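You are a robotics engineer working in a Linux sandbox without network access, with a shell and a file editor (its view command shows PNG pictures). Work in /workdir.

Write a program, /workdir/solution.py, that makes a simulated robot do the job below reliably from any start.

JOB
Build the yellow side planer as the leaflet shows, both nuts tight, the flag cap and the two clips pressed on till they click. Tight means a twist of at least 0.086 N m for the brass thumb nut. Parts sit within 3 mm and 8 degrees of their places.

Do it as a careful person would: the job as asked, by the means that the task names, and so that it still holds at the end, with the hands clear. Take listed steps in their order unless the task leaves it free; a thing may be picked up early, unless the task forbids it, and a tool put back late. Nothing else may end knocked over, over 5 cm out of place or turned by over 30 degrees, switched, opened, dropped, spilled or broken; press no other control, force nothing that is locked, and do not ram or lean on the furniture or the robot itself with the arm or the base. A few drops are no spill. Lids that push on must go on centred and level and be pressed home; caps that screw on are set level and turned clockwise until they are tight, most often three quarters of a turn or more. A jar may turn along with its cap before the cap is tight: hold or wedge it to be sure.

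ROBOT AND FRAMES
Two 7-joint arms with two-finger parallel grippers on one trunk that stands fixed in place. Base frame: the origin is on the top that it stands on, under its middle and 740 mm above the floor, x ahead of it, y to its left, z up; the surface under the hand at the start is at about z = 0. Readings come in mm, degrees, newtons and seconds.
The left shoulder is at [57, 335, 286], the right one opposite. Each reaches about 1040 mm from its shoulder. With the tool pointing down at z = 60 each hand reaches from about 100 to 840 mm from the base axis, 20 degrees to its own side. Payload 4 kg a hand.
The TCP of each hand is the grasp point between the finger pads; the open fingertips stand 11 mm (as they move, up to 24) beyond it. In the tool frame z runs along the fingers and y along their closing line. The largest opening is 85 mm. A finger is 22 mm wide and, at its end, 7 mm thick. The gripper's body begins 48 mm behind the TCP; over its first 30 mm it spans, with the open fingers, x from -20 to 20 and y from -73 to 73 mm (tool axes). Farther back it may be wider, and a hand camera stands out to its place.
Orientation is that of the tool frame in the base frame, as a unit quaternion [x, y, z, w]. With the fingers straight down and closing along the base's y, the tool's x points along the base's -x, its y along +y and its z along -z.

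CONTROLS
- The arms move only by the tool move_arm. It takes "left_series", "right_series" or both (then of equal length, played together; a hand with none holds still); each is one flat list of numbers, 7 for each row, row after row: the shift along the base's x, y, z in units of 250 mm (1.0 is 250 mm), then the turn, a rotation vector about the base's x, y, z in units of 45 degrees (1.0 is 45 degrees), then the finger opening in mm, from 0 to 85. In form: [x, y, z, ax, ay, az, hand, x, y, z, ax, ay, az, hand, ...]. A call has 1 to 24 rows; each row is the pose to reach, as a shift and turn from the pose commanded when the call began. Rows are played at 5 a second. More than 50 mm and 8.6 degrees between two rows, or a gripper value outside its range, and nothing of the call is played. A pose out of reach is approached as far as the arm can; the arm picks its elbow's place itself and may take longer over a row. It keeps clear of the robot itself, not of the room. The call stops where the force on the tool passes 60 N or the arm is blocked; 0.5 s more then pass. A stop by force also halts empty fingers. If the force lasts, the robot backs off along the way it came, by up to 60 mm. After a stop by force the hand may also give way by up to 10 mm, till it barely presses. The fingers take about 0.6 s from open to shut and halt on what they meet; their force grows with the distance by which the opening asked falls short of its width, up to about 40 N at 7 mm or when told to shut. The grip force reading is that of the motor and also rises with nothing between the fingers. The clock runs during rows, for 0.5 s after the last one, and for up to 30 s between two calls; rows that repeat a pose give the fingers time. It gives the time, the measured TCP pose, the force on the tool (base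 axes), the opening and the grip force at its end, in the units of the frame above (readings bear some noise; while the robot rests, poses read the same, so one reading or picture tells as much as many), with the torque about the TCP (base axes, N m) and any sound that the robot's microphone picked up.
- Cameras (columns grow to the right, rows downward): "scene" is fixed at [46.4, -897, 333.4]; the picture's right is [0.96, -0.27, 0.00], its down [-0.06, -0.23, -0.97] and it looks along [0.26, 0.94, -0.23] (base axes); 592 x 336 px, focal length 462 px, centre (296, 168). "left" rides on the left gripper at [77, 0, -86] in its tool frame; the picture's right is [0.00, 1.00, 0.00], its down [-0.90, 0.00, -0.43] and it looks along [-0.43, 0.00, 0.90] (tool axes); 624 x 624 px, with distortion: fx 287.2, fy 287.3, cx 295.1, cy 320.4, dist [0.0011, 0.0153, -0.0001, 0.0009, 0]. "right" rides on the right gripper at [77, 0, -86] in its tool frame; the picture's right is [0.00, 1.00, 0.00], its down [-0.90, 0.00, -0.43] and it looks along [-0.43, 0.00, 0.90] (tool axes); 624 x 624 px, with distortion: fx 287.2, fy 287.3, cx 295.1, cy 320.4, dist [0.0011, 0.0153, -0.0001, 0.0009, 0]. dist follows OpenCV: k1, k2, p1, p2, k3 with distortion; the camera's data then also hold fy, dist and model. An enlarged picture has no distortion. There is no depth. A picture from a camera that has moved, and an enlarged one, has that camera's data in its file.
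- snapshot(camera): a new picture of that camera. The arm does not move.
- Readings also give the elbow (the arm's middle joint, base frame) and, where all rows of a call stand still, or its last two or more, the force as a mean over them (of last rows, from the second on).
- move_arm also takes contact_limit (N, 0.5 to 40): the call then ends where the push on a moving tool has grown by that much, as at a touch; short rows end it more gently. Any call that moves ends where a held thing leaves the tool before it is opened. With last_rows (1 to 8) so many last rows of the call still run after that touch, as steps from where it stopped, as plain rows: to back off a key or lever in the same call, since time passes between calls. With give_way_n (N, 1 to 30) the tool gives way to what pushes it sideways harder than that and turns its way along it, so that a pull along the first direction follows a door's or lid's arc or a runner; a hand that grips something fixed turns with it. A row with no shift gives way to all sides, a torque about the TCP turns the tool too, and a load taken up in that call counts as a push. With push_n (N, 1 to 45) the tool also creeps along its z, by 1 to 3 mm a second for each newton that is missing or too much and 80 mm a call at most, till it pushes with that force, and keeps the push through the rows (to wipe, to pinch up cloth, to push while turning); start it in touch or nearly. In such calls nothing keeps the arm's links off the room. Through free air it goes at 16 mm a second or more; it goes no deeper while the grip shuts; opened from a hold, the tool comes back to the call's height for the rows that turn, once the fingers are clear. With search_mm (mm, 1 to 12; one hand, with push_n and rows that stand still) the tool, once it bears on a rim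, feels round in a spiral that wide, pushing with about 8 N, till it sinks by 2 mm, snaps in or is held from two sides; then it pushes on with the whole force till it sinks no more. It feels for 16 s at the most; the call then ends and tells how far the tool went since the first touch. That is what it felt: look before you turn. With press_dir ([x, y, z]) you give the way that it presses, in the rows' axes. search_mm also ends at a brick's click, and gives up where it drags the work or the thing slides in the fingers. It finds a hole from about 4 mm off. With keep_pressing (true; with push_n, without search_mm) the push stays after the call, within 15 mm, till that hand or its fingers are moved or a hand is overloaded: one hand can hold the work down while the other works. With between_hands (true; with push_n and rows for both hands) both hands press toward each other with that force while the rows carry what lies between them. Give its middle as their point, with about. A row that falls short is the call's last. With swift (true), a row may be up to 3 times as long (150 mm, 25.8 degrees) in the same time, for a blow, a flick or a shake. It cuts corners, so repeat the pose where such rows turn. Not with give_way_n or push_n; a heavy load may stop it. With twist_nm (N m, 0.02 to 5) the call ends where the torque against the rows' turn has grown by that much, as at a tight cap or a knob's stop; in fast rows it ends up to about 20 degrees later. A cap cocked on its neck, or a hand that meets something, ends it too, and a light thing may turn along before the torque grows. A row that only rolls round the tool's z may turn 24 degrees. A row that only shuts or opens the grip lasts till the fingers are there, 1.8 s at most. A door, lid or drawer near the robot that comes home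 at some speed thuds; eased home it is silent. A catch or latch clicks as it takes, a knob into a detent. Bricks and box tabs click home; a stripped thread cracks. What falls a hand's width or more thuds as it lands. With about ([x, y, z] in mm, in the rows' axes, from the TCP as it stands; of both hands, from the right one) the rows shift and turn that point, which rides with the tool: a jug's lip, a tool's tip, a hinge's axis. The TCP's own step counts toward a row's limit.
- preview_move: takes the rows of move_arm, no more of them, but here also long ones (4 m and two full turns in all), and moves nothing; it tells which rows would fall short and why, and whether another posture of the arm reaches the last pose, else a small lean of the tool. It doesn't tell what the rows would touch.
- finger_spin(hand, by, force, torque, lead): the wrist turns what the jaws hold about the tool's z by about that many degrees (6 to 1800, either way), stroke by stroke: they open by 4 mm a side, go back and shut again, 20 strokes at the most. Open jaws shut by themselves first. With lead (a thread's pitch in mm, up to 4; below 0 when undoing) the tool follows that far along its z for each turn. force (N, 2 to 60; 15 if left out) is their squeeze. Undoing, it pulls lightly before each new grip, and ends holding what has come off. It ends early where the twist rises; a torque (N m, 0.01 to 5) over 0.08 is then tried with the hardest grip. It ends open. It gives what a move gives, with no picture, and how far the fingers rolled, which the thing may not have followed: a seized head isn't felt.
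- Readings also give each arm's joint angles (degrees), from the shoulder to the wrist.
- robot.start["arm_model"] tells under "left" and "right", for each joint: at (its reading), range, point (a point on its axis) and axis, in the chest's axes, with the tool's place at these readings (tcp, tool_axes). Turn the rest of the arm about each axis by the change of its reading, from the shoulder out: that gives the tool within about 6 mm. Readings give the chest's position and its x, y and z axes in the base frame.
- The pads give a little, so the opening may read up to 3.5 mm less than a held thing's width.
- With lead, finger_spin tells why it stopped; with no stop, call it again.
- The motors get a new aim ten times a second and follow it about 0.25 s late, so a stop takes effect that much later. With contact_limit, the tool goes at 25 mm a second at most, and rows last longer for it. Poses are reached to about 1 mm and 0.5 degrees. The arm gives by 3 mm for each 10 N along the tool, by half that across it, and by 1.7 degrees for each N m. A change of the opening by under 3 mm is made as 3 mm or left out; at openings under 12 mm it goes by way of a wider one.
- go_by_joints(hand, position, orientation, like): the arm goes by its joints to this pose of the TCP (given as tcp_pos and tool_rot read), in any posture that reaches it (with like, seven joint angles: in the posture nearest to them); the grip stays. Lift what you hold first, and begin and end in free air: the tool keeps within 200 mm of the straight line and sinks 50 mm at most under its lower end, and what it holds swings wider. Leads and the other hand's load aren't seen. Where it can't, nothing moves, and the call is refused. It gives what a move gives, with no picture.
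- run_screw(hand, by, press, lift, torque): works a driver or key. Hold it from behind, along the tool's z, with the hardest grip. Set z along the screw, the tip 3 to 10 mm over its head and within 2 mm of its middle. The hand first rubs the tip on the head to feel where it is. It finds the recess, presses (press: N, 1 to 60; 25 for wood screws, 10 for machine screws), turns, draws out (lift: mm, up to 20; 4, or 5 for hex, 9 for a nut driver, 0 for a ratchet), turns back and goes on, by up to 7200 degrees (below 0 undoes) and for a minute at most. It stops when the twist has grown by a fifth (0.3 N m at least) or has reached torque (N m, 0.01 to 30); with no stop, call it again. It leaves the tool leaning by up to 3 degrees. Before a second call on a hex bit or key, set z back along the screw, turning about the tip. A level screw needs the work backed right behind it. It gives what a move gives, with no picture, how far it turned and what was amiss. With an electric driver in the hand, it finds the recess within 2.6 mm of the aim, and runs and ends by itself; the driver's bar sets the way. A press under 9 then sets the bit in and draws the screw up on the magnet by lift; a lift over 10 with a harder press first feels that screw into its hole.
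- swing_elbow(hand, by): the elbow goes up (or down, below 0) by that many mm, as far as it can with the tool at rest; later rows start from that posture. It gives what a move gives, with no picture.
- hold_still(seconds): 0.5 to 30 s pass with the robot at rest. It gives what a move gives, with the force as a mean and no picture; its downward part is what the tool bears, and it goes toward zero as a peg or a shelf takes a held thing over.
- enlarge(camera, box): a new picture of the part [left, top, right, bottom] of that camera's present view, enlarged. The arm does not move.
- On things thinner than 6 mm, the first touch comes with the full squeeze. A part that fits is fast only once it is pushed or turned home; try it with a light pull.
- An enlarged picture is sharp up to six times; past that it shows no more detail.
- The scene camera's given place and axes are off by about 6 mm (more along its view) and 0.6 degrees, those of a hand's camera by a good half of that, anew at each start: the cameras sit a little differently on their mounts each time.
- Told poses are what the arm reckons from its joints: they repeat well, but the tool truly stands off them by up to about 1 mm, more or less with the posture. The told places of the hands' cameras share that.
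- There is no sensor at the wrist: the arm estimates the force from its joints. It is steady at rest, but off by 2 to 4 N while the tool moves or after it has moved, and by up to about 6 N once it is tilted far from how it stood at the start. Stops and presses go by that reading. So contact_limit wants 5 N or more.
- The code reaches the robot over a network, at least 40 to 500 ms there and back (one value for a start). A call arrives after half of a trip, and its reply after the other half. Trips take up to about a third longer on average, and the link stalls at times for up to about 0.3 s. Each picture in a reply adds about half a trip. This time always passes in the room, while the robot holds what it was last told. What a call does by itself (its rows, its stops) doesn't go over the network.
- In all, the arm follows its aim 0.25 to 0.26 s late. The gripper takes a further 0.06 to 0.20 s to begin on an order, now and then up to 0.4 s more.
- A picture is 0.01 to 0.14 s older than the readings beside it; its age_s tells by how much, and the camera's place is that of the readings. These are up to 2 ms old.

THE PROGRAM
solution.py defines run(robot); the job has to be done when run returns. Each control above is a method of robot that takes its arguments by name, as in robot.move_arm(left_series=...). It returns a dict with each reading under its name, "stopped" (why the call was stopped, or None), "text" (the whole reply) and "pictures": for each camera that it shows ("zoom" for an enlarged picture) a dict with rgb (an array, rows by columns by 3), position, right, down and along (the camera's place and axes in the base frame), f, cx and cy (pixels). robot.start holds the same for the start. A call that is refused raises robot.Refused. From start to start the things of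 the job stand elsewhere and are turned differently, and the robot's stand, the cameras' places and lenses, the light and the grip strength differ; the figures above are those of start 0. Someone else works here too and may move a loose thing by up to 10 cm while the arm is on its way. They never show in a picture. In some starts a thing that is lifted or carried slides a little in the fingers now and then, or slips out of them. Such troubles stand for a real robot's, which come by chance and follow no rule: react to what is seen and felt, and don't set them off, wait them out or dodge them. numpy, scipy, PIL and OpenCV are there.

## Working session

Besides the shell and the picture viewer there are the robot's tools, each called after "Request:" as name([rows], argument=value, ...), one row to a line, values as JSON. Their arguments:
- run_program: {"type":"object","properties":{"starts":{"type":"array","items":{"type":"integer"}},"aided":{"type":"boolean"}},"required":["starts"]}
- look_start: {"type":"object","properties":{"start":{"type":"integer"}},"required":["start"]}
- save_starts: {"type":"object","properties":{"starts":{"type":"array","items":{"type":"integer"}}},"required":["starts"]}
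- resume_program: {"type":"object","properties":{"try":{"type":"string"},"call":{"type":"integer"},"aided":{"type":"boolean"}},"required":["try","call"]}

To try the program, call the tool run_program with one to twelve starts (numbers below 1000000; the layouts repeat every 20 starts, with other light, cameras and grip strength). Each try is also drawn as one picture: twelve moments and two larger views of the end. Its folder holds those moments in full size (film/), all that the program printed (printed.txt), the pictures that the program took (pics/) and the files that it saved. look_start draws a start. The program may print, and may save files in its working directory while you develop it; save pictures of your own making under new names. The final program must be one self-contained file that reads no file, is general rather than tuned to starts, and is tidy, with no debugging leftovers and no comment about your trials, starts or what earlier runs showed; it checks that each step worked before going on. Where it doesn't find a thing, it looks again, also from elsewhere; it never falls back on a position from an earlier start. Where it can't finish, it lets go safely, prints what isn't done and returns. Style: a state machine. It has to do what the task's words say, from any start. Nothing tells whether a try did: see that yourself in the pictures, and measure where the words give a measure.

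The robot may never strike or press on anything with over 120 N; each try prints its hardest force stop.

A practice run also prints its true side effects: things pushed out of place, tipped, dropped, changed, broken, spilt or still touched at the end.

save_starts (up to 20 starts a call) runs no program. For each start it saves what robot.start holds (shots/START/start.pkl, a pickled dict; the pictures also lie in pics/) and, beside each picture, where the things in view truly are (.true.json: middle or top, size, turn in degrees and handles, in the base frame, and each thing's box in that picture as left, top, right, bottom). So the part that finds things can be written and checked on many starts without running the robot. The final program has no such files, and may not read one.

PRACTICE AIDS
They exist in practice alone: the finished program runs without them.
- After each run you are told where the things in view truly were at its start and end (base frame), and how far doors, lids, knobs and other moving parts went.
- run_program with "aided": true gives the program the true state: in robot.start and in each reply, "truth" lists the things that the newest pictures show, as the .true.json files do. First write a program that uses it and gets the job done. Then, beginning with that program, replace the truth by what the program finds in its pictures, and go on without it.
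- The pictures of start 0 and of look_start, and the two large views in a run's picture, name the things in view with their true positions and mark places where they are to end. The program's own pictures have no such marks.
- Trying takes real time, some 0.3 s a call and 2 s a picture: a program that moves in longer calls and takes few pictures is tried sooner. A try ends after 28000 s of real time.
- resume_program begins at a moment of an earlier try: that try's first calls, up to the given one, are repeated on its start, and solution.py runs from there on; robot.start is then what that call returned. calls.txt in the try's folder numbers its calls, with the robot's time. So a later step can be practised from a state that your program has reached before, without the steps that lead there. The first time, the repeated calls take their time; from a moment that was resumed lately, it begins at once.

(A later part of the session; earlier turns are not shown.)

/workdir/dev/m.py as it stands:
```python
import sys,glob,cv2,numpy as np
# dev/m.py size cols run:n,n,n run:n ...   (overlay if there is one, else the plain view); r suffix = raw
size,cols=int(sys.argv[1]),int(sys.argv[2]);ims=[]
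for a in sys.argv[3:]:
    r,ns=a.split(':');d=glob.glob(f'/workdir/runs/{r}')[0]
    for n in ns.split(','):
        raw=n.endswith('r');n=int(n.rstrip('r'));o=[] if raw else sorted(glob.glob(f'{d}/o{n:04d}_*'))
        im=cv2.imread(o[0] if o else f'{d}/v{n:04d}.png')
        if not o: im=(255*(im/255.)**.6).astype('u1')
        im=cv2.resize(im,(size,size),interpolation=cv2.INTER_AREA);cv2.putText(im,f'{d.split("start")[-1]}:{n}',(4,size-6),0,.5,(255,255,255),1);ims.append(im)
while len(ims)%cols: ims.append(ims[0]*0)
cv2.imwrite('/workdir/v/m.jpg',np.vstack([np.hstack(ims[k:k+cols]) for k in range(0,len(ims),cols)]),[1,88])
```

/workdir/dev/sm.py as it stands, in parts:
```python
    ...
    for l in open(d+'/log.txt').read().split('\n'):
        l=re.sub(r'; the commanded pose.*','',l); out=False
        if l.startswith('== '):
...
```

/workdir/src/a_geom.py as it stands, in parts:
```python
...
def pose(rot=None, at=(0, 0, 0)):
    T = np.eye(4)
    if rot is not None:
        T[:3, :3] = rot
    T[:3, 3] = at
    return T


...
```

```bash
cd /workdir && sed -n '/== flag cap/,$p' runs/028_start83/log.txt | sed 's/; the commanded pose.*//; s/: the force on the tool changed.*//' | grep -v "go_by_\|move_a[0-9]* [lr]  p.*g0.[0-9]  $" | cut -c1-170 | head -90
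```

```text
== flag cap[ 277.7 -266.8   24. ] up[0. 0. 1.] r c0.9 lean 10/10 w14/26 g0.2   1s
[APPROACH #354 t1019]
   confirm#358 flag cap[ 277.8 -266.4   23.9] up[-0. -0.  1.] s0.97 f0.85 v1.00 w2.18 d[ 0.1  0.4 -0.1 -0.   0.  -2.6]
[GRASP #358 t1028]
  #360 t1033 move_a9 r {'contact_limit': 10.0} p[ 281.3 -265.2   47. ] F[0.2 0.7 2.4] M[-0.16, -0.12, -0.09] w24.0 g0.0  
   feel#360 free d[-0.2 -0.1 -0.  -0.2 -0.1  0.1] F[0.2 0.7 2.4]
  #361 t1034 move_a1 r  p[ 281.4 -265.2   47.3] F[0.1 1.  2.5] M[-0.21, -0.15, -0.08] w13.5 g22.9  
  #362 t1036 move_a4 r  p[ 281.7 -265.3   72.6] F[-1.6  1.3 -0.5] M[-0.28, -0.19, 0.13] w13.5 g23.1  
[CARRY #362 t1036]
   inhand#363 d[-0.1  0.   0.4  0.  -0.  -0. ] s0.94 n103 w13.5 0.1s
  #364 t1039 move_a15 r  p[ 304.8 -191.3  128.2] F[-0.3  0.9  0.3] M[-0.19, 0.04, -0.03] w0.0 g19.0  stopped in row 8 (right hand): the held thing left the tool
CARRY: the right arm was stopped: stopped in row 8 (right hand): the held thing left the tool
[RECOVER #364 t1039]
[SURVEY #365 t1040]
   id#371 tow arm[691.3 289.7  29.4] up[-0.  0.  1.] s0.25 f0.90 v1.00 w1.14 UNSURE 2.3s
   id#372 flag cap[140.3 -55.6  34.6] up[-0.8  0.   0.6] s0.31 f0.28 v1.00 w0.62 UNSURE 3.2s
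   id#377 flag cap[ 291.5 -186.8   24.6] up[-1.  -0.2 -0.1] s0.76 f0.76 v1.00 w1.78 2.8s
   surveyed; missing {} clutter 1
[CHOOSE #377 t1082]
== flag cap[ 291.5 -186.8   24.6] up[-1.  -0.2 -0.1] r c2.8 lean 11/10 w14/26 g0.9 VIA [399.8 132.   25. ] up[-1.  0.  0.]  4s
[APPROACH #377 t1082]
   single flag cap[ 291.5 -186.2   23.4] up[-1.  -0.1 -0. ] s0.89 f0.69 v1.00 w1.99 -> pair 1.1s
   confirm#383 flag cap[ 291.4 -186.6   22.8] up[-1.  -0.2 -0. ] s0.91 f0.70 v1.00 w1.97 d[ 0.6  0.1 -2.  -2.2  4.5 -6.5]
[CHOOSE #383 t1102]
== flag cap[ 291.4 -186.6   22.8] up[-1.  -0.2 -0. ] r c4.0 lean 10/10 w14/26 g2.2 VIA [399.8 132.   25. ] up[-1.  0.  0.] skew 4s
[APPROACH #383 t1102]
   single flag cap[ 291.1 -186.8   22.2] up[-1.  -0.2 -0. ] s0.93 f0.68 v1.00 w1.93 -> pair 1.1s
   confirm#388 flag cap[ 291.1 -186.6   22.5] up[-1.  -0.2  0. ] s0.91 f0.68 v1.00 w2.01 d[-0.2 -0.  -0.4 -1.7  0.7 -0.3]
[GRASP #388 t1113]
  #390 t1118 move_a9 r {'contact_limit': 10.0} p[ 289.1 -189.7   47. ] F[-0.2  2.8  3.2] M[-0.48, -0.07, -0.18] w26.1 g0.1  
   feel#390 free d[-0.3  0.  -0.5  0.1  0.1  0.3] F[-0.2  2.8  3.2]
  #391 t1120 move_a1 r  p[ 288.9 -189.6   48.1] F[-1.6  2.7  2.8] M[-0.4, -0.24, -0.06] w14.1 g22.8  
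  #392 t1121 move_a4 r  p[ 289.8 -189.6   72.5] F[-1.7  0.5  0.8] M[-0.18, -0.25, 0.07] w14.1 g22.9  
[CARRY #392 t1121]
   inhand#393 d[0.2 0.2 0.2 0.  0.6 0.1] s0.94 n129 w14.1 0.1s
  #394 t1128 move_a24 r  p[399.6 123.2  65.3] F[-1.5  1.6  1.3] M[-0.33, -0.27, -0.09] w14.1 g23.3  
[SET_ASIDE #394 t1128]
   inhand#395 d[-0.1  0.   0.   0.   0.4  0.2] s0.95 n129 w14.1 0.1s
  #396 t1129 move_a2 r  p[399.6 122.7  55.7] F[-1.9 -0.1  0.8] M[-0.01, -0.17, 0.01] w14.1 g22.7  
  #397 t1131 move_a3 r {'contact_limit': 6.0} p[399.6 122.8  48.4] F[0.2 0.5 5.5] M[-0.29, 0.16, 0.05] w14.1 g23.4  
   feel#397 free d[-0.   0.   0.9  0.1 -0.1 -0.2] F[0.2 0.5 5.5]
[CHOOSE #399 t1134]
== flag cap[399.7 126.   25.1] up[-1.  0.  0.] l c5.5 lean 53/37 w14/26 g0.9 VIA [399.7 126.   18. ] up[0. 0. 1.]  4s
[APPROACH #399 t1134]
   confirm#404 flag cap[399.4 125.8  25. ] up[-1.  0. -0.] s0.87 f0.83 v1.00 w2.10 d[-0.1 -0.2 -0.1  0.  -0.  -2.3]
[GRASP #404 t1155]
  #406 t1160 move_a9 l {'contact_limit': 10.0} p[398.5 110.7  43.5] F[-0.8  1.   0.4] M[-0.2, -0.14, -0.03] w25.2 g0.0  
   feel#406 free d[-0.4  0.3 -0.4 -0.   0.  -0.1] F[-0.8  1.   0.4]
  #407 t1161 move_a1 l  p[398.5 110.6  43.8] F[-0.6  0.9  0.6] M[-0.22, -0.15, -0.02] w14.1 g23.0  
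  #408 t1162 move_a4 l  p[398.9 110.   69.3] F[-0.9  2.5 -0.1] M[-0.32, -0.39, -0.41] w14.1 g22.4  
[CARRY #408 t1162]
   inhand#409 d[-0.1  0.1  0.  -0.   0.2  0. ] s0.93 n100 w14.1 0.1s
  #410 t1169 move_a24 l  p[361.4 138.8  68.8] F[ 0.3 -1.5  0.5] M[0.09, -0.09, -0.4] w14.1 g22.4  
  #411 t1172 move_a13 l  p[408.3 140.1  54.3] F[ 0.1 -2.7  1.1] M[0.56, -0.22, -0.3] w14.1 g22.9  
[SET_ASIDE #411 t1172]
   inhand#412 d[-0.1  0.1  0.1 -0.  -0.   0. ] s0.94 n100 w14.1 0.1s
  #413 t1174 move_a1 l  p[408.6 140.1  50.6] F[ 0.4 -2.5  0.2] M[0.53, -0.18, -0.21] w14.1 g22.9  
  #414 t1175 move_a2 l {'contact_limit': 6.0} p[408.3 140.1  44.7] F[ 1.  -1.4  0.4] M[0.19, -0.11, -0.13] w14.1 g22.6  
   feel#414 free d[ 0.1  0.4  0.3 -0.3  0.1  0.2] F[ 1.  -1.4  0.4]
[CHOOSE #416 t1178]
== flag cap[399.7 126.   24. ] up[0. 0. 1.] l c0.3 lean 0/0 w14/26 g0.2   1s
[APPROACH #416 t1178]
   confirm#420 flag cap[400.2 122.8  23.9] up[-0. -0.  1.] s0.94 f0.82 v1.00 w2.15 d[ 0.4 -3.2 -0.1  0.   0.  -0.8]
[GRASP #420 t1188]
  #422 t1192 move_a9 l {'contact_limit': 10.0} p[400.2 121.7  47.2] F[-0.5 -0.6  0.9] M[0.19, -0.27, -0.15] w26.1 g0.0  
   feel#422 free d[ 0.   0.2  0.  -0.   0.2  0.1] F[-0.5 -0.6  0.9]
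  #423 t1194 move_a1 l  p[400.4 121.6  47.3] F[-0.4 -0.7  0.9] M[0.19, -0.26, -0.14] w13.5 g22.7  
  #424 t1196 move_a4 l  p[400.6 121.2  72. ] F[-0.3 -2.2  0.5] M[0.28, 0.15, -0.52] w13.5 g22.6  
[CARRY #424 t1196]
   inhand#425 d[-0.3  0.1  0.2  0.  -0.2  0. ] s0.96 n106 w13.5 0.1s
  #426 t1200 move_a14 l  p[286.9 -58.3 107.7] F[-1.6 -0.3 -1.6] M[-0.01, -0.38, -0.34] w13.5 g22.7  
[INSERT #426 t1200]
   base#427 d[-0.1 -0.  -1.1 -0.1 -0.  -0.3] s0.99/0.99 n221
   inhand#428 d[-0.1  0.   0.2  0.  -0.1  0. ] s0.97 n105 w13.5 0.1s
  #429 t1202 move_a3 l  p[287.  -58.7  96.3] F[-0.6 -0.6  0.1] M[0.03, -0.21, -0.31] w13.5 g22.6  
  #430 t1204 move_a6 l {'contact_limit': 8.0} p[286.8 -59.2  90. ] F[-0.5 -1.3 -1.3] M[0.12, -0.09, -0.45] w13.5 g22.6  stopped in row 5 (left hand)
   feel#430 hit d[-0.1 -0.5 10.   0.1 -0.2 -0.1] F[-0.5 -1.3 -1.3]
   inhand#431 d[-0.1 -0.   0.1  0.  -0.2  0. ] s0.94 n105 w13.5 0.1s
  #432 t1206 move_a4 l {'contact_limit': 18.0} p[286.7 -59.2  84.6] F[-1.   2.4  9.2] M[-0.07, 0.02, -0.31] w13.5 g22.7  
   feel#432 free d[-0.2 -0.5  4.6 -0.  -0.3 -0.1] F[-1.   2.4  9.2]
   inhand#433 d[-0.1  0.   0.1  0.  -0.2  0. ] s0.99 n106 w13.5 0.1s
   lower#433 ok h2.0 e0
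[PRESS #433 t1206]
  #434 t1208 move_a3 l  p[286.7 -59.2  84.5] F[-1.5  3.4 13.5] M[-0.05, 0.04, -0.33] w13.5 g22.7  
  #435 t1210 move_a3 l  p[287.  -59.6  83.2] F[-1.7  4.2 16.6] M[-0.04, 0.01, -0.22] w13.5 g22.9  
  #436 t1211 move_a3 l  p[287.  -59.7  81.6] F[-2.1  3.2 17.3] M[0.14, -0.04, -0.03] w13.2 g22.8  
  #437 t1213 move_a3 l  p[287.1 -60.3  79. ] F[-3.4  2.  18.7] M[0.33, -0.1, -0.09] w13.2 g23.0  
  #438 t1214 move_a3 l  p[287.1 -60.6  76.5] F[-3.8  0.2 18.4] M[0.22, -0.18, -0.03] w13.2 g22.8  
  #439 t1216 move_a3 l  p[287.2 -60.6  76.4] F[-4.5  1.5 22.7] M[0.27, -0.14, -0.03] w13.2 g22.7  
  #440 t1217 move_a3 l  p[287.2 -60.7  76.4] F[-5.1  2.6 26.9] M[0.31, -0.13, -0.05] w13.2 g22.4  
```

```bash
cd /workdir && cat > dev/ls.sh <<'EOF'
#!/bin/bash
# dev/ls.sh run 'from-pattern' lines
sed -n "/$2/,\$p" /workdir/runs/$1/log.txt | sed 's/; the commanded pose.*//; s/: the force on the tool changed.*//; s/ M\[[^]]*\]//; s/move_a/m/; s/{.contact_limit.: \([0-9]*\).0}/c\1/; s/  */ /g' | grep -v "go_by_.*dq\[[^]]*\] *$\| m[0-9]* [lr] p.*g[0-9.]* *$" | cut -c1-${4:-170} | head -${3:-60}
EOF
chmod +x dev/ls.sh; sed -n '/#440 /,$p' runs/028_start83/log.txt | cut -c1-220; grep -B1 -A1 "finger " runs/028_start83/log.txt | cut -c1-330 | tail -12; dev/ls.sh 028_start94 '== thumb' 100
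```

```text
  #440 t1217 move_a3 l  p[287.2 -60.7  76.4] F[-5.1  2.6 26.9] M[0.31, -0.13, -0.05] w13.2 g22.4  
  #441 t1218 move_a3 l  p[287.3 -60.7  76.4] F[-6.   4.3 33.1] M[0.34, -0.08, -0.05] w13.2 g22.5  
  #442 t1220 move_a3 l  p[287.3 -60.7  76.3] F[-6.5  5.3 37.2] M[0.37, -0.05, -0.04] w13.5 g22.6  
  #443 t1221 move_a3 l  p[287.3 -60.8  76.2] F[-7.3  6.9 43.1] M[0.45, -0.01, -0.06] w13.5 g23.0  
  #444 t1223 move_a3 l  p[287.4 -60.9  76.2] F[-8.   8.1 47.5] M[0.45, 0.0, -0.05] w13.5 g22.8  
  #445 t1224 move_a3 l  p[287.4 -61.   76.1] F[-8.9  9.5 53.5] M[0.53, 0.04, -0.04] w13.5 g22.9  
  #446 t1226 move_a3 l  p[287.3 -60.8  77.3] F[-1.3  1.   4. ] M[-0.06, -0.23, -0.17] w13.2 g23.1  stops so far: 1, the hardest at 60 N | stopped in row 3 (left hand): the force on the tool passed its limit at 60 N (the 
  #447 t1227 move_a1 l  p[287.5 -60.5  77.3] F[-1.  -1.   3.8] M[-0.2, -0.14, -0.17] w13.2 g22.5  stops so far: 1, the hardest at 60 N
  #448 t1229 move_a9 l {'contact_limit': 8.0} p[287.3 -58.5 100.3] F[-0.4 -1.5 -1.4] M[0.13, -0.23, -0.31] w13.2 g22.8  stops so far: 1, the hardest at 60 N
   feel#448 free d[ 0.4  0.2 -1.   0.1 -0.  -0.1] F[-0.4 -1.5 -1.4]
PRESS: the flag cap did not click
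[FINISH #448 t1229]
  #449 t1231 move_a15 l {'contact_limit': 6.0} p[287.6 -58.4  82.9] F[-0.7 -0.7  1. ] M[0.11, -0.4, -0.15] w13.2 g22.7  stops so far: 1, the hardest at 60 N | stopped in row 6 (left hand): the force on the tool changed b
   feel#449 hit d[ 0.7  0.3 52.   0.2  0.  -0.1] F[-0.7 -0.7  1. ]
  #450 t1233 move_a1 l  p[287.6 -58.5  82.8] F[-0.6 -1.   0.3] M[0.13, -0.4, -0.16] w21.6 g0.0  stops so far: 1, the hardest at 60 N
  #451 t1234 move_a3 l  p[287.5 -58.3 127.6] F[-1.  -1.2  0.3] M[0.08, -0.27, -0.19] w21.6 g0.1  stops so far: 1, the hardest at 60 N
  #452 t1236 move_a3 l  p[286.8 -59.  216.6] F[ 0.6 -1.2 -1.3] M[0.2, -0.12, -0.35] w21.3 g0.1  stops so far: 1, the hardest at 60 N
  #453 t1240 go_by_ l  p[342.8 430.4 525.7] F[ 1.3 -0.8 -1.8] M[0.16, -0.13, -0.4] w21.3 g0.0 dq[ 3.3 -0.1  2.4 -0.3  0.4  0.3 -0.6] stops so far: 1, the hardest at 60 N
Not done: flag cap, red clip, blue clip
  #320 t895 finger l {'by': 60.0, 'force': 15, 'torque': 0.18, 'lead': 0.8} p[ 289.2 -147.    76.7] F[ 0.2 -1.7 -0.8] M[0.23, 0.04, -0.26] w27.6 g0.1  fingers rolled: 47.0 | strokes: 2 | stopped: the twist at the wrist rose to the torque asked for
  #321 t896 move_a2 l  p[ 289.2 -147.1   77.6] F[-0.8 -0.4 -1.5] M[0.01, -0.13, -0.45] w23.7 g0.1  
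  #322 t912 finger l {'by': 60.0, 'force': 15, 'torque': 0.18, 'lead': 0.8} p[ 289.7 -147.    77.5] F[ 0.2 -1.6 -1.1] M[0.08, 0.05, -0.37] w27.3 g0.1  fingers rolled: 60.0 | strokes: 2
  #323 t914 move_a11 l  p[ 289.3 -147.    77.1] F[-0.4 -1.4  0.5] M[0.1, -0.1, -0.16] w24.0 g0.0  
  #324 t929 finger l {'by': 60.0, 'force': 15, 'torque': 0.18, 'lead': 0.8} p[ 289.7 -146.9   77. ] F[-1.7 -1.2 -1.1] M[0.04, -0.27, -0.25] w27.9 g0.1  fingers rolled: 60.0 | strokes: 2
  #325 t932 move_a11 l  p[ 290.  -147.    77.2] F[-1.  -1.6 -0.6] M[-0.01, -0.25, -0.13] w24.0 g0.1  
  #326 t948 finger l {'by': 60.0, 'force': 15, 'torque': 0.18, 'lead': 0.8} p[ 289.9 -146.8   77. ] F[-0.2 -1.  -0.6] M[0.21, -0.09, -0.19] w27.9 g0.0  fingers rolled: 60.0 | strokes: 2
  #327 t951 move_a11 l  p[ 288.6 -147.5   77.6] F[-1.6 -0.1 -0.3] M[-0.11, -0.13, -0.31] w24.0 g0.0  
  #328 t962 finger l {'by': 60.0, 'force': 15, 'torque': 0.18, 'lead': 0.8} p[ 288.8 -146.3   77. ] F[ 0.4 -1.7  1.3] M[0.09, -0.2, -0.13] w27.6 g0.1  fingers rolled: 11.0 | strokes: 2 | stopped: the twist at the wrist rose to the torque asked for
  #329 t964 move_a3 l  p[ 289.3 -147.4   77.3] F[-1.8 -1.5 -0.5] M[0.21, -0.58, -0.23] w23.7 g0.1  
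  #330 t976 finger l {'by': 60.0, 'force': 15, 'torque': 0.18, 'lead': 0.8} p[ 290.1 -147.1   77.1] F[-1.   0.2 -0.4] M[-0.14, -0.15, -0.41] w27.6 g0.1  fingers rolled: 11.0 | strokes: 2 | stopped: the twist at the wrist rose to the torque asked for
[RELEASE #330 t976]
== thumb nut[ 404.8 -106.8 24.3] up[0. 0. 1.] r c0.4 lean 0/0 w18/30 g0.2 3s
[APPROACH #241 t515]
 confirm#245 thumb nut[ 403.8 -106.9 24.3] up[0. 0. 1.] s0.86 f0.93 v1.00 w2.20 d[-1. -0.1 0. 0. -0. -0.1]
[GRASP #245 t528]
 #247 t532 m9 r c10 p[ 403.7 -106.9 47.6] F[-0.6 0.4 1.7] w29.9 g0.0 
 feel#247 free d[-0.1 -0. -0.3 0.2 0.2 0.3] F[-0.6 0.4 1.7]
[CARRY #249 t535]
 inhand#250 d[ 0.3 0. 0.1 0. -0.2 -0. ] s0.93 n115 w17.7 0.1s
 #251 t537 m14 r p[391.7 -82.7 105.4] F[0.5 0.1 0.1] w0.0 g23.3 stopped in row 5 (right hand): the held thing left the tool
CARRY: the right arm was stopped: stopped in row 5 (right hand): the held thing left the tool
[RECOVER #251 t537]
[SURVEY #252 t538]
 id#258 thumb nut[383.4 -62.2 35.9] up[-1. 0. 0.] s0.58 f0.62 v0.91 w1.42 0.8s
 id#263 thumb nut[ 232. -307.2 24.3] up[-0. 0. 1.] s0.89 f0.70 v1.00 w1.88 0.6s
 id#264 thumb nut[386.6 -67.7 26.7] up[-0.3 -0.2 0.9] s0.52 f0.62 v0.87 w1.42 0.8s
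 id#265 thumb nut[ 316. -175.1 35.9] up[-1. -0. -0.] s0.45 f0.41 v1.00 w1.00 UNSURE 0.9s
 id#266 thumb nut[ 338. -175.5 35.9] up[-1. -0. -0.] s0.51 f0.45 v1.00 w1.12 UNSURE 0.9s
 id#267 thumb nut[278.2 -36.9 35.9] up[-1. -0. -0.] s0.55 f0.42 v0.84 w1.13 UNSURE 0.8s
 id#268 thumb nut[278.2 -58.8 35.9] up[-1. -0. -0.] s0.62 f0.46 v0.82 w1.24 UNSURE 0.7s
 id#269 flag cap[ 158. -199. 6.] up[ 0. -0. 1.] s0.82 f0.78 v1.00 w1.86 2.1s
 id#279 thumb nut[ 391.2 -225.2 30.7] up[-0.8 0.1 -0.6] s0.45 f0.62 v0.96 w1.02 UNSURE 0.7s
 id#283 thumb nut[310.8 -84.3 53.7] up[-1. -0.3 -0. ] s0.04 f0.54 v0.97 w0.65 UNSURE 0.6s
 id#284 thumb nut[301.1 32. 53.5] up[-1. -0. -0.] s0.20 f0.07 v1.00 w0.30 UNSURE 0.4s
 id#288 thumb nut[ 392.6 -225.6 32.3] up[-0. 0. 1.] s0.41 f0.60 v0.99 w1.04 UNSURE 1.3s
 id#289 thumb nut[292.7 21. 53.5] up[-1. -0. -0.] s0.37 f0.51 v1.00 w0.91 UNSURE 0.7s
 id#290 thumb nut[ 371.5 -325.1 34.9] up[0. 0. 1.] s0.14 f0.25 v1.00 w0.14 UNSURE 0.9s
 surveyed; missing {} clutter 1
[CHOOSE #299 t717]
== thumb nut[ 232. -307.2 24.3] up[-0. 0. 1.] l c1.3 lean 0/0 w18/30 g0.2 1s
[APPROACH #299 t717]
 confirm#303 thumb nut[ 231. -307.1 24.3] up[0. 0. 1.] s0.85 f0.96 v1.00 w2.23 d[-0.9 0. 0.1 -0. -0. -0.6]
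[GRASP #303 t732]
 #305 t736 m9 l c10 p[ 231.3 -307.4 47.7] F[-0.9 -1. 1.4] w29.2 g0.1 
 feel#305 free d[ 0. -0. -0.5 0.3 0.1 -0.1] F[-0.9 -1. 1.4]
[CARRY #307 t740]
 inhand#308 d[ 0.3 0.1 0.2 0. -0.1 0. ] s0.95 n109 w17.9 0.1s
[INSERT #309 t746]
 base#310 d[ 0.5 0.1 -0.8 0. -0. 0. ] s0.97/0.97 n179
 inhand#311 d[ 0. -0. -0. 0. -0. 0.] s0.92 n109 w17.9 0.1s
 #313 t750 m6 l c8 p[343.5 -10.3 85.1] F[-0.8 -1.2 1.6] w17.9 g29.0 stopped in row 6 (left hand)
 feel#313 hit d[ 0.5 -0.3 7.9 0.2 -0.2 0.2] F[-0.8 -1.2 1.6]
 inhand#314 d[ 0. 0. -0.1 0. -0. 0. ] s0.94 n109 w17.9 0.1s
 lower#314 ok h5.5 e0
[SCREW #314 t750]
 #329 t854 finger l {'by': 60.0, 'force': 15, 'torque': 0.18, 'lead': 0.8} p[342.6 -10.3 77.6] F[-2.3 -1.1 -0.3] w26.5 g0.0 fingers rolled: 60.0 | strokes: 1
 #331 t864 finger l {'by': 60.0, 'force': 15, 'torque': 0.18, 'lead': 0.8} p[343.7 -10.6 78. ] F[-0.8 -1.7 0.9] w27.6 g0.1 fingers rolled: 60.0 | strokes: 1
 #333 t873 finger l {'by': 60.0, 'force': 15, 'torque': 0.18, 'lead': 0.8} p[343.2 -9.8 77.3] F[-2.2 -1.3 1. ] w28.1 g0.2 fingers rolled: 60.0 | strokes: 1
 #335 t882 finger l {'by': 60.0, 'force': 15, 'torque': 0.18, 'lead': 0.8} p[342.8 -10.3 77.6] F[-2. -1.7 0. ] w26.5 g0.0 fingers rolled: 60.0 | strokes: 1
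 #337 t892 finger l {'by': 60.0, 'force': 15, 'torque': 0.18, 'lead': 0.8} p[343.5 -9.8 77.2] F[-2.2 -2.2 0.6] w27.6 g0.1 fingers rolled: 60.0 | strokes: 1
 #339 t901 finger l {'by': 60.0, 'force': 15, 'torque': 0.18, 'lead': 0.8} p[342.9 -10.5 76.7] F[-1.9 -1.7 -0.5] w28.1 g0.0 fingers rolled: 60.0 | strokes: 1
 #341 t910 finger l {'by': 60.0, 'force': 15, 'torque': 0.18, 'lead': 0.8} p[342.6 -10.4 77.5] F[-0.8 -1.4 0.3] w26.5 g0.0 fingers rolled: 60.0 | strokes: 1
 #343 t928 finger l {'by': 60.0, 'force': 15, 'torque': 0.18, 'lead': 0.8} p[343.7 -10.2 76.9] F[-2.4 -1.4 -0.1] w27.6 g0.0 fingers rolled: 47.0 | strokes: 2 | stopped: t
 #345 t947 finger l {'by': 60.0, 'force': 15, 'torque': 0.18, 'lead': 0.8} p[344.1 -10.8 76.9] F[-1.1 -0.9 -0.2] w26.9 g0.1 fingers rolled: 60.0 | strokes: 3
 #347 t965 finger l {'by': 60.0, 'force': 15, 'torque': 0.18, 'lead': 0.8} p[344.2 -10.6 77.5] F[-1.6 -1.6 0.8] w26.9 g0.1 fingers rolled: 60.0 | strokes: 3
 #349 t975 finger l {'by': 60.0, 'force': 15, 'torque': 0.18, 'lead': 0.8} p[344.3 -10.6 77.5] F[-1.6 -1.2 -0.2] w26.9 g0.2 fingers rolled: 60.0 | strokes: 1
 #351 t986 finger l {'by': 60.0, 'force': 15, 'torque': 0.18, 'lead': 0.8} p[344.6 -9.9 76.9] F[-2. -0.3 0.5] w26.9 g0.0 fingers rolled: 60.0 | strokes: 1
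 #353 t1004 finger l {'by': 60.0, 'force': 15, 'torque': 0.18, 'lead': 0.8} p[345. -9.2 77. ] F[-1.7 -1.8 0.1] w26.9 g0.0 fingers rolled: 60.0 | strokes: 3
 #355 t1018 finger l {'by': 60.0, 'force': 15, 'torque': 0.18, 'lead': 0.8} p[343.7 -9.7 77.1] F[-0.8 -2.3 0.4] w26.5 g0.1 fingers rolled: 1.0 | strokes: 2 | stopped: the
 #357 t1031 finger l {'by': 60.0, 'force': 15, 'torque': 0.18, 'lead': 0.8} p[343.6 -9.7 76.8] F[-2.8 -1.3 0.8] w26.5 g0.0 fingers rolled: 2.0 | strokes: 2 | stopped: the
[RELEASE #357 t1031]
 base#360 d[ 0.5 0.5 -1. 0. 0.2 -1.4] s0.97/0.97 n304
 seat#361 thumb nut d[-0.2 -0.3 0.9 0.2 -0.5 0. ] s0.87/0.87 n125
[CHOOSE #361 t1033]
== thumb nut[383.4 -62.2 35.9] up[-1. 0. 0.] l c5.2 lean 35/53 w18/30 g1.9 VIA [450.5 244.7 18. ] up[0. 0. 1.] skew 3s
[APPROACH #361 t1033]
 single thumb nut[387.3 -67.7 33.8] up[-0.9 0.3 -0.1] s0.55 f0.75 v1.00 w1.40 -> pair 1.0s
 confirm#368 thumb nut[385.8 -67.6 28. ] up[-0.6 0. 0.8] s0.62 f0.67 v1.00 w1.57 d[ 4.4 -3.8 -12.5 6. -49. -14.8]
[CHOOSE #368 t1052]
== thumb nut[385.8 -67.6 28. ] up[-0.6 0. 0.8] r c3.1 lean 14/30 w18/30 g0.9 VIA [450.5 244.7 18. ] up[0. 0. 1.] 2s
[APPROACH #368 t1052]
 single thumb nut[385.4 -68.2 28.1] up[-0.7 0. 0.8] s0.54 f0.70 v0.81 w1.63 -> pair 1.0s
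 confirm#376 thumb nut[384.7 -67.6 28.2] up[ 0.4 -0.2 0.9] s0.72 f0.66 v0.99 w1.72 d[ 5.2 -1.6 -0.7 -15.1 -60.8 1.7]
[CHOOSE #376 t1079]
== thumb nut[384.7 -67.6 28.2] up[ 0.4 -0.2 0.9] r c3.7 lean 13/10 w18/30 g2.2 VIA [450.5 244.7 18. ] up[0. 0. 1.] skew 14s
[APPROACH #376 t1079]
 single thumb nut[383.5 -67.8 28.3] up[ 0.4 -0.2 0.9] s0.60 f0.52 v0.94 w1.40 -> pair 1.0s
 confirm#383 thumb nut[383.7 -67.8 29.2] up[ 0. -0.3 1. ] s0.60 f0.52 v0.95 w1.50 d[-3. -0.5 0.7 -3.8 19.9 2.7]
[CHOOSE #383 t1113]
== thumb nut[383.7 -67.8 29.2] up[ 0. -0.3 1. ] r c3.2 lean 3/0 w18/30 g2.2 VIA [450.5 244.7 18. ] up[0. 0. 1.] skew 12s
[APPROACH #383 t1113]
 single thumb nut[384.3 -68. 29.5] up[ 0. -0.3 1. ] s0.58 f0.59 v0.75 w1.50 -> pair 1.0s
 confirm#390 thumb nut[384.3 -67.9 29.4] up[ 0.5 -0.1 0.9] s0.64 f0.65 v0.98 w1.58 d[ 3.3 0.6 0.7 7.5 -26.5 -1.9]
[CHOOSE #390 t1144]
== thumb nut[384.3 -67.9 29.4] up[ 0.5 -0.1 0.9] r c4.3 lean 13/20 w18/30 g2.2 VIA [450.5 244.7 18. ] up[0. 0. 1.] skew 22s
[APPROACH #390 t1144]
 single thumb nut[384.2 -68.1 29.3] up[ 0.5 -0.1 0.9] s0.62 f0.50 v0.99 w1.41 -> pair 1.0s
 confirm#397 thumb nut[383.7 -68.2 29.2] up[ 0. -0.3 1. ] s0.63 f0.49 v0.96 w1.50 d[-3.2 -1.1 -0.7 -8.1 25.8 -1.4]
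[FINISH #397 t1184]
Not done: thumb nut, flag, flag cap, red clip, blue clip
```

```bash
cd /workdir && python3 dev/m.py 300 4 028_start94:366r,368,374r,376,381r,383,388r,390 ; ls runs/028_start94/v036* runs/028_start94/v037*; dev/ls.sh 028_start95 '== flag cap' 70 200
```

```text
runs/028_start94/v0360.pk
runs/028_start94/v0360.png
runs/028_start94/v0361.pk
runs/028_start94/v0361.png
runs/028_start94/v0365.pk
runs/028_start94/v0365.png
runs/028_start94/v0367.pk
runs/028_start94/v0367.png
runs/028_start94/v0373.pk
runs/028_start94/v0373.png
runs/028_start94/v0375.pk
runs/028_start94/v0375.png
== flag cap[178.2 -77.5 6.8] up[-1. -0.2 -0. ] r c2.1 lean 9/0 w14/26 g0.2 VIA [429.4 189.6 25. ] up[-1. 0. 0.] 7s
[APPROACH #362 t970]
 single flag cap[177.1 -77.6 6.1] up[-1. -0.2 -0. ] s0.94 f0.82 v1.00 w2.21 -> pair 1.1s
 confirm#369 flag cap[176.4 -77.9 4.6] up[-1. -0.2 -0. ] s0.92 f0.83 v1.00 w2.09 d[-1.8 -0.4 -2.3 -4.7 -0.9 0.3]
[CHOOSE #369 t996]
== flag cap[176.4 -77.9 4.6] up[-1. -0.2 -0. ] l c3.0 lean 4/0 w14/32 g1.2 VIA [429.4 189.6 25. ] up[-1. 0. 0.] skew 7s
[APPROACH #369 t996]
 single flag cap[176.6 -77.6 4.5] up[-1. -0.2 -0. ] s0.95 f0.85 v1.00 w2.19 -> pair 1.1s
 confirm#377 flag cap[177.1 -77.7 5.6] up[-0.9 -0.3 -0. ] s0.91 f0.84 v1.00 w2.15 d[ 0.7 0.1 0.9 -4.9 -0.4 0.2]
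[GRASP #377 t1023]
 #379 t1028 m9 l c10 p[176.3 -77.6 29. ] F[-0.6 -0.3 0.5] w25.2 g0.1 
 feel#379 free d[-0.5 0.3 -0.4 -0. -0.1 -0.1] F[-0.6 -0.3 0.5]
[CARRY #381 t1031]
 inhand#382 d[-0. 0.1 0.2 0. 0. 0. ] s0.98 n105 w13.5 0.1s
[SET_ASIDE #384 t1038]
 inhand#385 d[-0.1 0. 0.1 0. 0. -0. ] s0.99 n105 w13.5 0.1s
 #387 t1041 m3 l c6 p[435.1 189.1 47.4] F[1.1 0.9 1.2] w13.5 g41.6 
 feel#387 free d[ 0.5 -0.3 1.1 0. -0.1 0.2] F[1.1 0.9 1.2]
[CHOOSE #389 t1044]
== flag cap[435.4 189.6 25.1] up[-1. 0. 0.] l c6.4 lean 36/53 w14/38 g1.2 VIA [450.5 279.5 18. ] up[0. 0. 1.] skew 10s
[APPROACH #389 t1044]
 confirm#393 flag cap[436.7 189.8 25. ] up[-1. -0. -0.] s0.83 f0.79 v1.00 w1.93 d[ 1.3 0.2 -0.1 -0. 0. 0.2]
[GRASP #393 t1066]
 #395 t1070 m9 l c10 p[448.6 192.1 44.9] F[ 0.1 -1.9 1.9] w37.5 g0.1 
 feel#395 free d[-0.3 0.3 0.2 0. 0.2 -0. ] F[ 0.1 -1.9 1.9]
[CARRY #397 t1073]
 inhand#398 d[ 0.1 0. 0.4 -0.1 2.3 0.2] s0.77 n73 w13.2 0.7s
[SET_ASIDE #400 t1081]
 inhand#401 d[-0. 0. 0. -0. 0.1 0. ] s0.79 n72 w13.2 0.6s
 #403 t1084 m2 l c6 p[425.2 181. 48. ] F[-3.5 1.4 1. ] w13.2 g42.2 
 feel#403 free d[-0.1 -0.2 -0.1 0.1 -0.1 0. ] F[-3.5 1.4 1. ]
[CHOOSE #405 t1086]
== flag cap[435.4 189.6 25.1] up[-1. 0. 0.] l c5.3 lean 37/53 w14/38 g0.2 VIA [450.5 279.5 18. ] up[0. 0. 1.] 3s
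[APPROACH #405 t1086]
 #406 t1091 m4 l p[426.4 180. 95.6] F[-1.1 1.6 0. ] w37.2 g0.0 left hand out of reach, approached as far as the arm can: row 2 (row 2: joint 6, 7 at its end (1 is at the shoulder); short by 3.0 mm and
APPROACH: the left arm fell short
[RECOVER #406 t1091]
[SURVEY #406 t1091]
 id#410 flag cap[438. 190.3 24. ] up[0. 0. 1.] s0.53 f0.65 v1.00 w1.52 1.4s
 id#418 flag cap[437.9 190.2 24. ] up[ 0. -0. 1.] s0.53 f0.62 v1.00 w1.40 1.2s
 id#422 tail brack[ 398.9 -665.1 6.9] up[-1. 0. -0.2] s0.39 f0.56 v1.00 w0.67 UNSURE 4.9s
 id#423 tow arm[ 567.2 -658.2 29.4] up[ 0. -0. 1.] s0.24 f0.58 v1.00 w0.71 UNSURE 2.1s
 id#424 tow arm[ 524.2 -658.1 29.4] up[-0. 0. 1.] s0.27 f0.68 v1.00 w0.87 UNSURE 2.0s
 id#425 tail brack[ 494.7 -658.1 14.9] up[0. 0. 1.] s0.32 f0.81 v1.00 w0.93 UNSURE 1.7s
 id#429 flag cap[437.5 188.7 23.7] up[ 0. -0.1 -1. ] s0.73 f0.67 v1.00 w1.76 1.5s
 surveyed; missing {} clutter 1
[CHOOSE #429 t1186]
== flag cap[437.5 188.7 23.7] up[ 0. -0.1 -1. ] l c0.9 lean 6/0 w14/26 g0.2 VIA [435.3 189.6 30. ] up[-0. 0. -1.] 3s
[APPROACH #429 t1186]
 confirm#432 flag cap[435.3 199.4 24. ] up[-0. 0. 1.] s0.09 f0.00 v1.00 w-0.13 UNSURE d[ -2.3 10.1 -11.6 8.7 178.1 -8.3]
APPROACH: the flag cap is not where it was seen
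[FINISH #432 t1205]
Not done: flag cap, red clip, blue clip[ WARN:0@0.007] global loadsave.cpp:275 findDecoder imread_('/workdir/runs/028_start94/v0366.png'): can't open/read file: check file path/integrity
Traceback (most recent call last):
  File "/workdir/dev/m.py", line 9, in <module>
    if not o: im=(255*(im/255.)**.6).astype('u1')
                       ~~^~~~~
TypeError: unsupported operand type(s) for /: 'NoneType' and 'float'
```

```bash
cd /workdir && python3 dev/m.py 300 4 028_start94:365r,367,373r,375,380r,382,387r,389 028_start95:393,398,429,432; dev/ls.sh 028_start96 '== red clip' 70 220
```

```text
== red clip[ 147.8 -239.5 7.2] up[-1. 0. -0.] l c6.3 lean 19/20 w42/47 g4.0 VIA [384.8 120.1 25.9] up[-1. 0. 0.] skew 6s
[APPROACH #420 t1147]
 confirm#424 red clip[ 147. -240.7 7.3] up[-1. 0. -0.] s0.95 f0.71 v0.90 w2.08 d[-0.6 -1.2 0.1 -0.1 -0. -0.6]
[GRASP #424 t1160]
 #426 t1165 m9 l c10 p[ 145.8 -238.4 28.4] F[0.1 1. 1.4] w50.4 g0.0 
 feel#426 free d[-0.3 0.3 -0.2 0.1 0. 0. ] F[0.1 1. 1.4]
GRASP: the fingers did not shut on the red clip
[RECOVER #428 t1169]
[SURVEY #428 t1169]
 id#437 red clip[ 160.4 -249.3 24.8] up[-1. 0. 0.] s0.50 f0.91 v1.00 w1.73 0.9s
 id#438 blue clip[ 257.3 -516.2 24.9] up[-1. -0. 0.] s0.91 f0.87 v1.00 w2.13 0.7s
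 id#445 red clip[ 162.7 -253.7 24.8] up[-1. 0. -0.] s0.65 f0.93 v0.91 w1.94 0.9s
 surveyed; missing {} clutter 1
[CHOOSE #445 t1242]
== red clip[ 162.7 -253.7 24.8] up[-1. 0. -0.] r c4.2 lean 37/53 w15/39 g0.2 0s
[APPROACH #445 t1242]
 single red clip[ 159.3 -250. 24.8] up[-1. 0. -0.] s0.48 f0.83 v1.00 w1.70 UNSURE -> pair 1.6s
 confirm#451 red clip[ 158.6 -248.5 11.5] up[-1. -0. 0.1] s0.83 f0.93 v0.81 w2.06 d[ -3.8 5.1 -16.4 -3.5 -7.7 -0. ]
[CHOOSE #451 t1268]
== red clip[ 158.6 -248.5 11.5] up[-1. -0. 0.1] l c6.5 lean 22/30 w16/28 g3.1 VIA [366.7 109.7 25.9] up[-1. 0. 0.] skew 9s
[APPROACH #451 t1268]
 single red clip[ 158.2 -249. 10.4] up[-1. -0. 0.1] s0.89 f0.85 v0.74 w1.98 -> pair 1.5s
 confirm#459 red clip[ 155.9 -248.6 6.5] up[-1. 0. -0.] s0.93 f0.94 v0.64 w2.21 d[-3. -0.2 -1.6 5.4 8.1 0.8]
[CHOOSE #459 t1301]
== red clip[ 155.9 -248.6 6.5] up[-1. 0. -0.] l c7.8 lean 21/20 w16/28 g3.4 VIA [366.7 109.7 25.9] up[-1. 0. 0.] skew 10s
[APPROACH #459 t1301]
 confirm#461 red clip[ 156. -248.5 6.6] up[-1. 0. -0.] s0.98 f0.84 v0.59 w2.07 UNSURE d[0.1 0. 0. 0. 0. 0.1]
APPROACH: the red clip is not where it was seen
[RECOVER #461 t1314]
[SURVEY #461 t1314]
 id#470 red clip[ 160.4 -249.3 24.9] up[-1. 0. 0.] s0.51 f0.90 v1.00 w1.69 0.8s
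 id#477 red clip[ 163.3 -253.3 24.8] up[-1. 0. 0.] s0.64 f0.93 v0.91 w1.95 0.8s
 surveyed; missing {} clutter 1
[CHOOSE #477 t1388]
== red clip[ 163.3 -253.3 24.8] up[-1. 0. 0.] r c4.2 lean 37/53 w15/39 g0.2 0s
[APPROACH #477 t1388]
 single red clip[ 156. -248.1 21.1] up[-0.8 0.1 0.6] s0.55 f0.93 v1.00 w1.71 -> pair 1.4s
 confirm#483 red clip[ 158.8 -248.6 12.3] up[-1. 0. 0.1] s0.81 f0.95 v0.82 w2.25 d[ -4.3 4.5 -15.7 -2.8 -8. 0.2]
[FINISH #483 t1413]
Not done: red clip, blue clip
```

View /workdir/v/m.jpg

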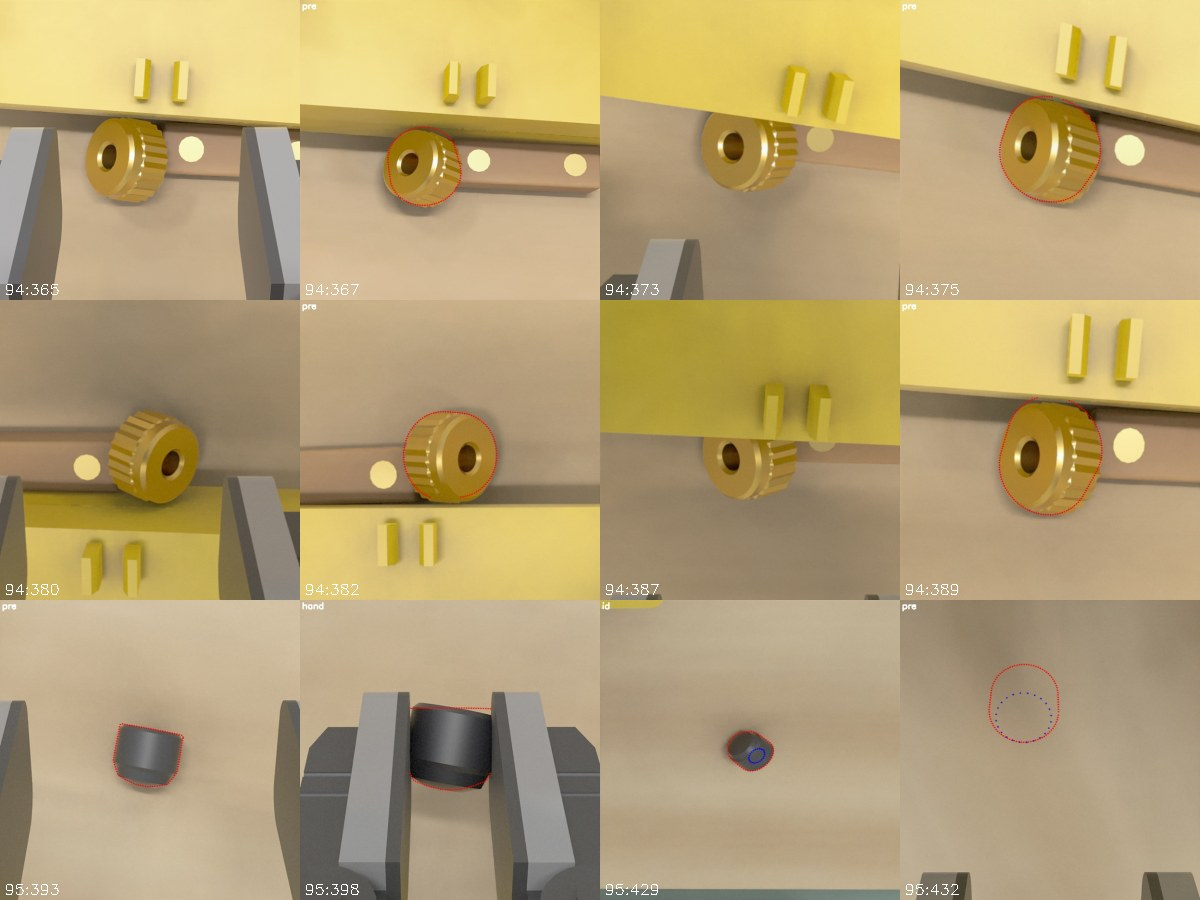

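```bash
cd /workdir && grep -n -A8 "def nut_shape\|def cap_shape\|def clip_shape" src/b_parts.py; grep -n "base#\|^[A-Z]*: \|^== " runs/028_start96/log.txt | cut -c1-140 | head -70
```

```text
72:def nut_shape():
73-    return Shape([lathe([(8.5, 0), (9.0, 0.6), (9.0, 10.3), (6.9, 12.5)])], [round_mark(0, 0, 0, 3.2, -EZ)])
74-
75-
76:def cap_shape():
77-    return Shape([lathe([(6.7, 0), (7.0, 0.3), (7.0, 7.9), (5.5, 10.7), (3.5, 11.5), (1.5, 12.0)])],
78-                 [round_mark(0, 0, 10.7, 5.5), round_mark(0, 0, 0, 3.2, -EZ)])
79-
80-
81-def flag_shape():
82-    return Shape([lathe([(8, 0), (8, 7.6), (7.25, 8.4)]), box((5, 115), (-1.95, 1.95), (0.6, 4.5), 0.7),
83-                  box((80, 115), (-45, 0), (1.4, 3.4), 0.3)], [round_mark(0, 0, 8.4, 4), round_mark(0, 0, 0, 4, -EZ)])
84-
--
86:def clip_shape():
87-    jaws = [(x * 6.35, y * half, z) for x in (-1, 1) for y in (-1, 1) for half, z in ((6.8, 11.5), (6.8, 24.2), (3.1, 41.2))]
88-    return Shape([lathe([(7.0, 0), (7.95, 0.9), (7.95, 11.2)]), Solid(jaws, 0.5)],
89-                 [np.c_[ring(0, 0, 0, 1.5, 10)[:, [2, 0, 1]] + (7.3 * s, 0, 20.9),
90-                        np.cross(EX, ring(0, 0, 0, 1, 10)[:, [2, 0, 1]]), np.tile(s * EX, (10, 1))] for s in (-1, 1)])
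91-
92-
93-# ---------------------------------------------------------------- the hand (in the tool's frame)
94-
41:== slug[333.5 192.1  27. ] up[-0. -0.  1.] l c0.1 lean 0/0 w15/27 g0.0   9s
57:   base#49 d[-1.  -0.2  0.1 -0.1  0.2 -0.1] s0.98/0.98 n411
69:== slug[167.4  34.7  27. ] up[-0.  0.  1.] l c0.1 lean 0/0 w15/27 g0.0   5s
81:GRASP: the fingers did not shut on the slug
105:== slug[203.4 -56.9  27. ] up[-0.  0.  1.] l c0.1 lean 0/0 w15/27 g0.0   4s
121:   base#98 d[ 0.2 -0.   0.1 -0.   0.1 -0.1] s0.99/0.99 n498
133:== slug[110.9  60.2   9. ] up[-0. -0.  1.] r c0.3 lean 10/10 w15/27 g0.0   3s
150:   base#117 d[ 0.3 -0.1  0.2 -0.1  0.   0.1] s0.99/0.99 n418
162:== slug[115.7 181.6   9. ] up[ 0. -0.  1.] r c0.5 lean 10/10 w15/27 g0.0   1s
181:   base#138 d[-0.6  0.3 -0.3 -0.   0.1  0.1] s0.98/0.98 n378
193:== long foam [249.4 177.7  26.9] up[-0.  0.  1.] l c1.2 lean 10/10 w49/61 g0.0   1s
211:   base#158 d[ 0.8 -0.5  0.8  0.   0.1 -0.1] s0.96/0.96 n251
223:== short foam[136.3 124.8  16.2] up[-0.  -0.4  0.9] r c1.2 lean 4/20 w49/61 g0.0   2s
244:   base#181 d[-0.2  0.4  0.7 -0.2  0.1  0.1] s0.96/0.96 n250
260:   base#192 d[ 0.5 -0.   0.1  0.  -0.  -0. ] s0.92/0.92 n381
268:== cover[404.  103.7  33.4] up[0. 0. 1.] l c0.5 lean 0/0 w10/22 g0.0   0s
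286:   base#211 d[-1.5 -0.1 -0.1 -0.   0.  -0.1] s0.99/0.99 n164
299:== tow arm[ 433.3 -149.4   47.3] up[-0. -0.  1.] r c0.3 lean 0/0 w12/24 g0.0   0s
317:   base#232 d[ 0.3  0.  -0.8  0.  -0.  -0.3] s0.99/0.99 n203
329:== tail brack[ 303.8 -517.3   32.9] up[-0.  0.  1.] r c0.6 lean 0/0 w12/30 g0.0   0s
346:   base#251 d[-0.1  0.4 -0.5  0.1 -0.   0. ] s0.93/0.93 n152
358:== thumb nut[391.8 -85.9  24.3] up[0. 0. 1.] r c0.3 lean 0/0 w18/30 g0.2   1s
374:   base#269 d[-0.2 -0.7 -0.6  0.   0.  -0. ] s0.98/0.98 n170
418:   base#309 d[ 0.3  0.7 -0.   0.   0.  -0.1] s1.00/1.00 n197
421:== thumb nut[ 251.5 -395.6   24.3] up[-0.  0.  1.] r c0.8 lean 10/10 w18/30 g0.2 VIA [384.8  99.2  18. ] up[0. 0. 1.]  1s
445:== thumb nut[384.8  99.2  24.2] up[0. 0. 1.] l c0.3 lean 0/0 w18/30 g0.2   1s
462:   base#338 d[ 0.4 -0.1 -0.3  0.1  0.  -0. ] s0.95/0.95 n129
502:   base#374 d[-1.1  0.1 -0.4  0.   0.   0.3] s0.96/0.96 n149
505:== flag[ 326.  -393.4   29.4] up[-0.  0.  1.] r c0.7 lean 1/0 w16/28 g0.2   0s
523:   base#388 d[ 0.3  0.1 -1.  -0.1  0.1  0.1] s0.97/0.97 n301
535:== flag cap[ 213.5 -198.3   24. ] up[-0.  0.  1.] l c0.7 lean 0/0 w14/26 g0.2   1s
552:   base#407 d[ 0.  -0.2 -0.6 -0.   0.1 -0. ] s0.96/0.96 n300
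568:   base#419 d[ 0.2 -0.4 -0.1 -0.1  0.  -0. ] s0.97/0.97 n321
571:== red clip[ 147.8 -239.5    7.2] up[-1.  0. -0.] l c6.3 lean 19/20 w42/47 g4.0 VIA [384.8 120.1  25.9] up[-1.  0.  0.] skew 6s
583:GRASP: the fingers did not shut on the red clip
601:== red clip[ 162.7 -253.7   24.8] up[-1.  0. -0.] r c4.2 lean 37/53 w15/39 g0.2   0s
610:== red clip[ 158.6 -248.5   11.5] up[-1.  -0.   0.1] l c6.5 lean 22/30 w16/28 g3.1 VIA [366.7 109.7  25.9] up[-1.  0.  0.] skew 9s
621:== red clip[ 155.9 -248.6    6.5] up[-1.  0. -0.] l c7.8 lean 21/20 w16/28 g3.4 VIA [366.7 109.7  25.9] up[-1.  0.  0.] skew 10s
625:APPROACH: the red clip is not where it was seen
642:== red clip[ 163.3 -253.3   24.8] up[-1.  0.  0.] r c4.2 lean 37/53 w15/39 g0.2   0s
```

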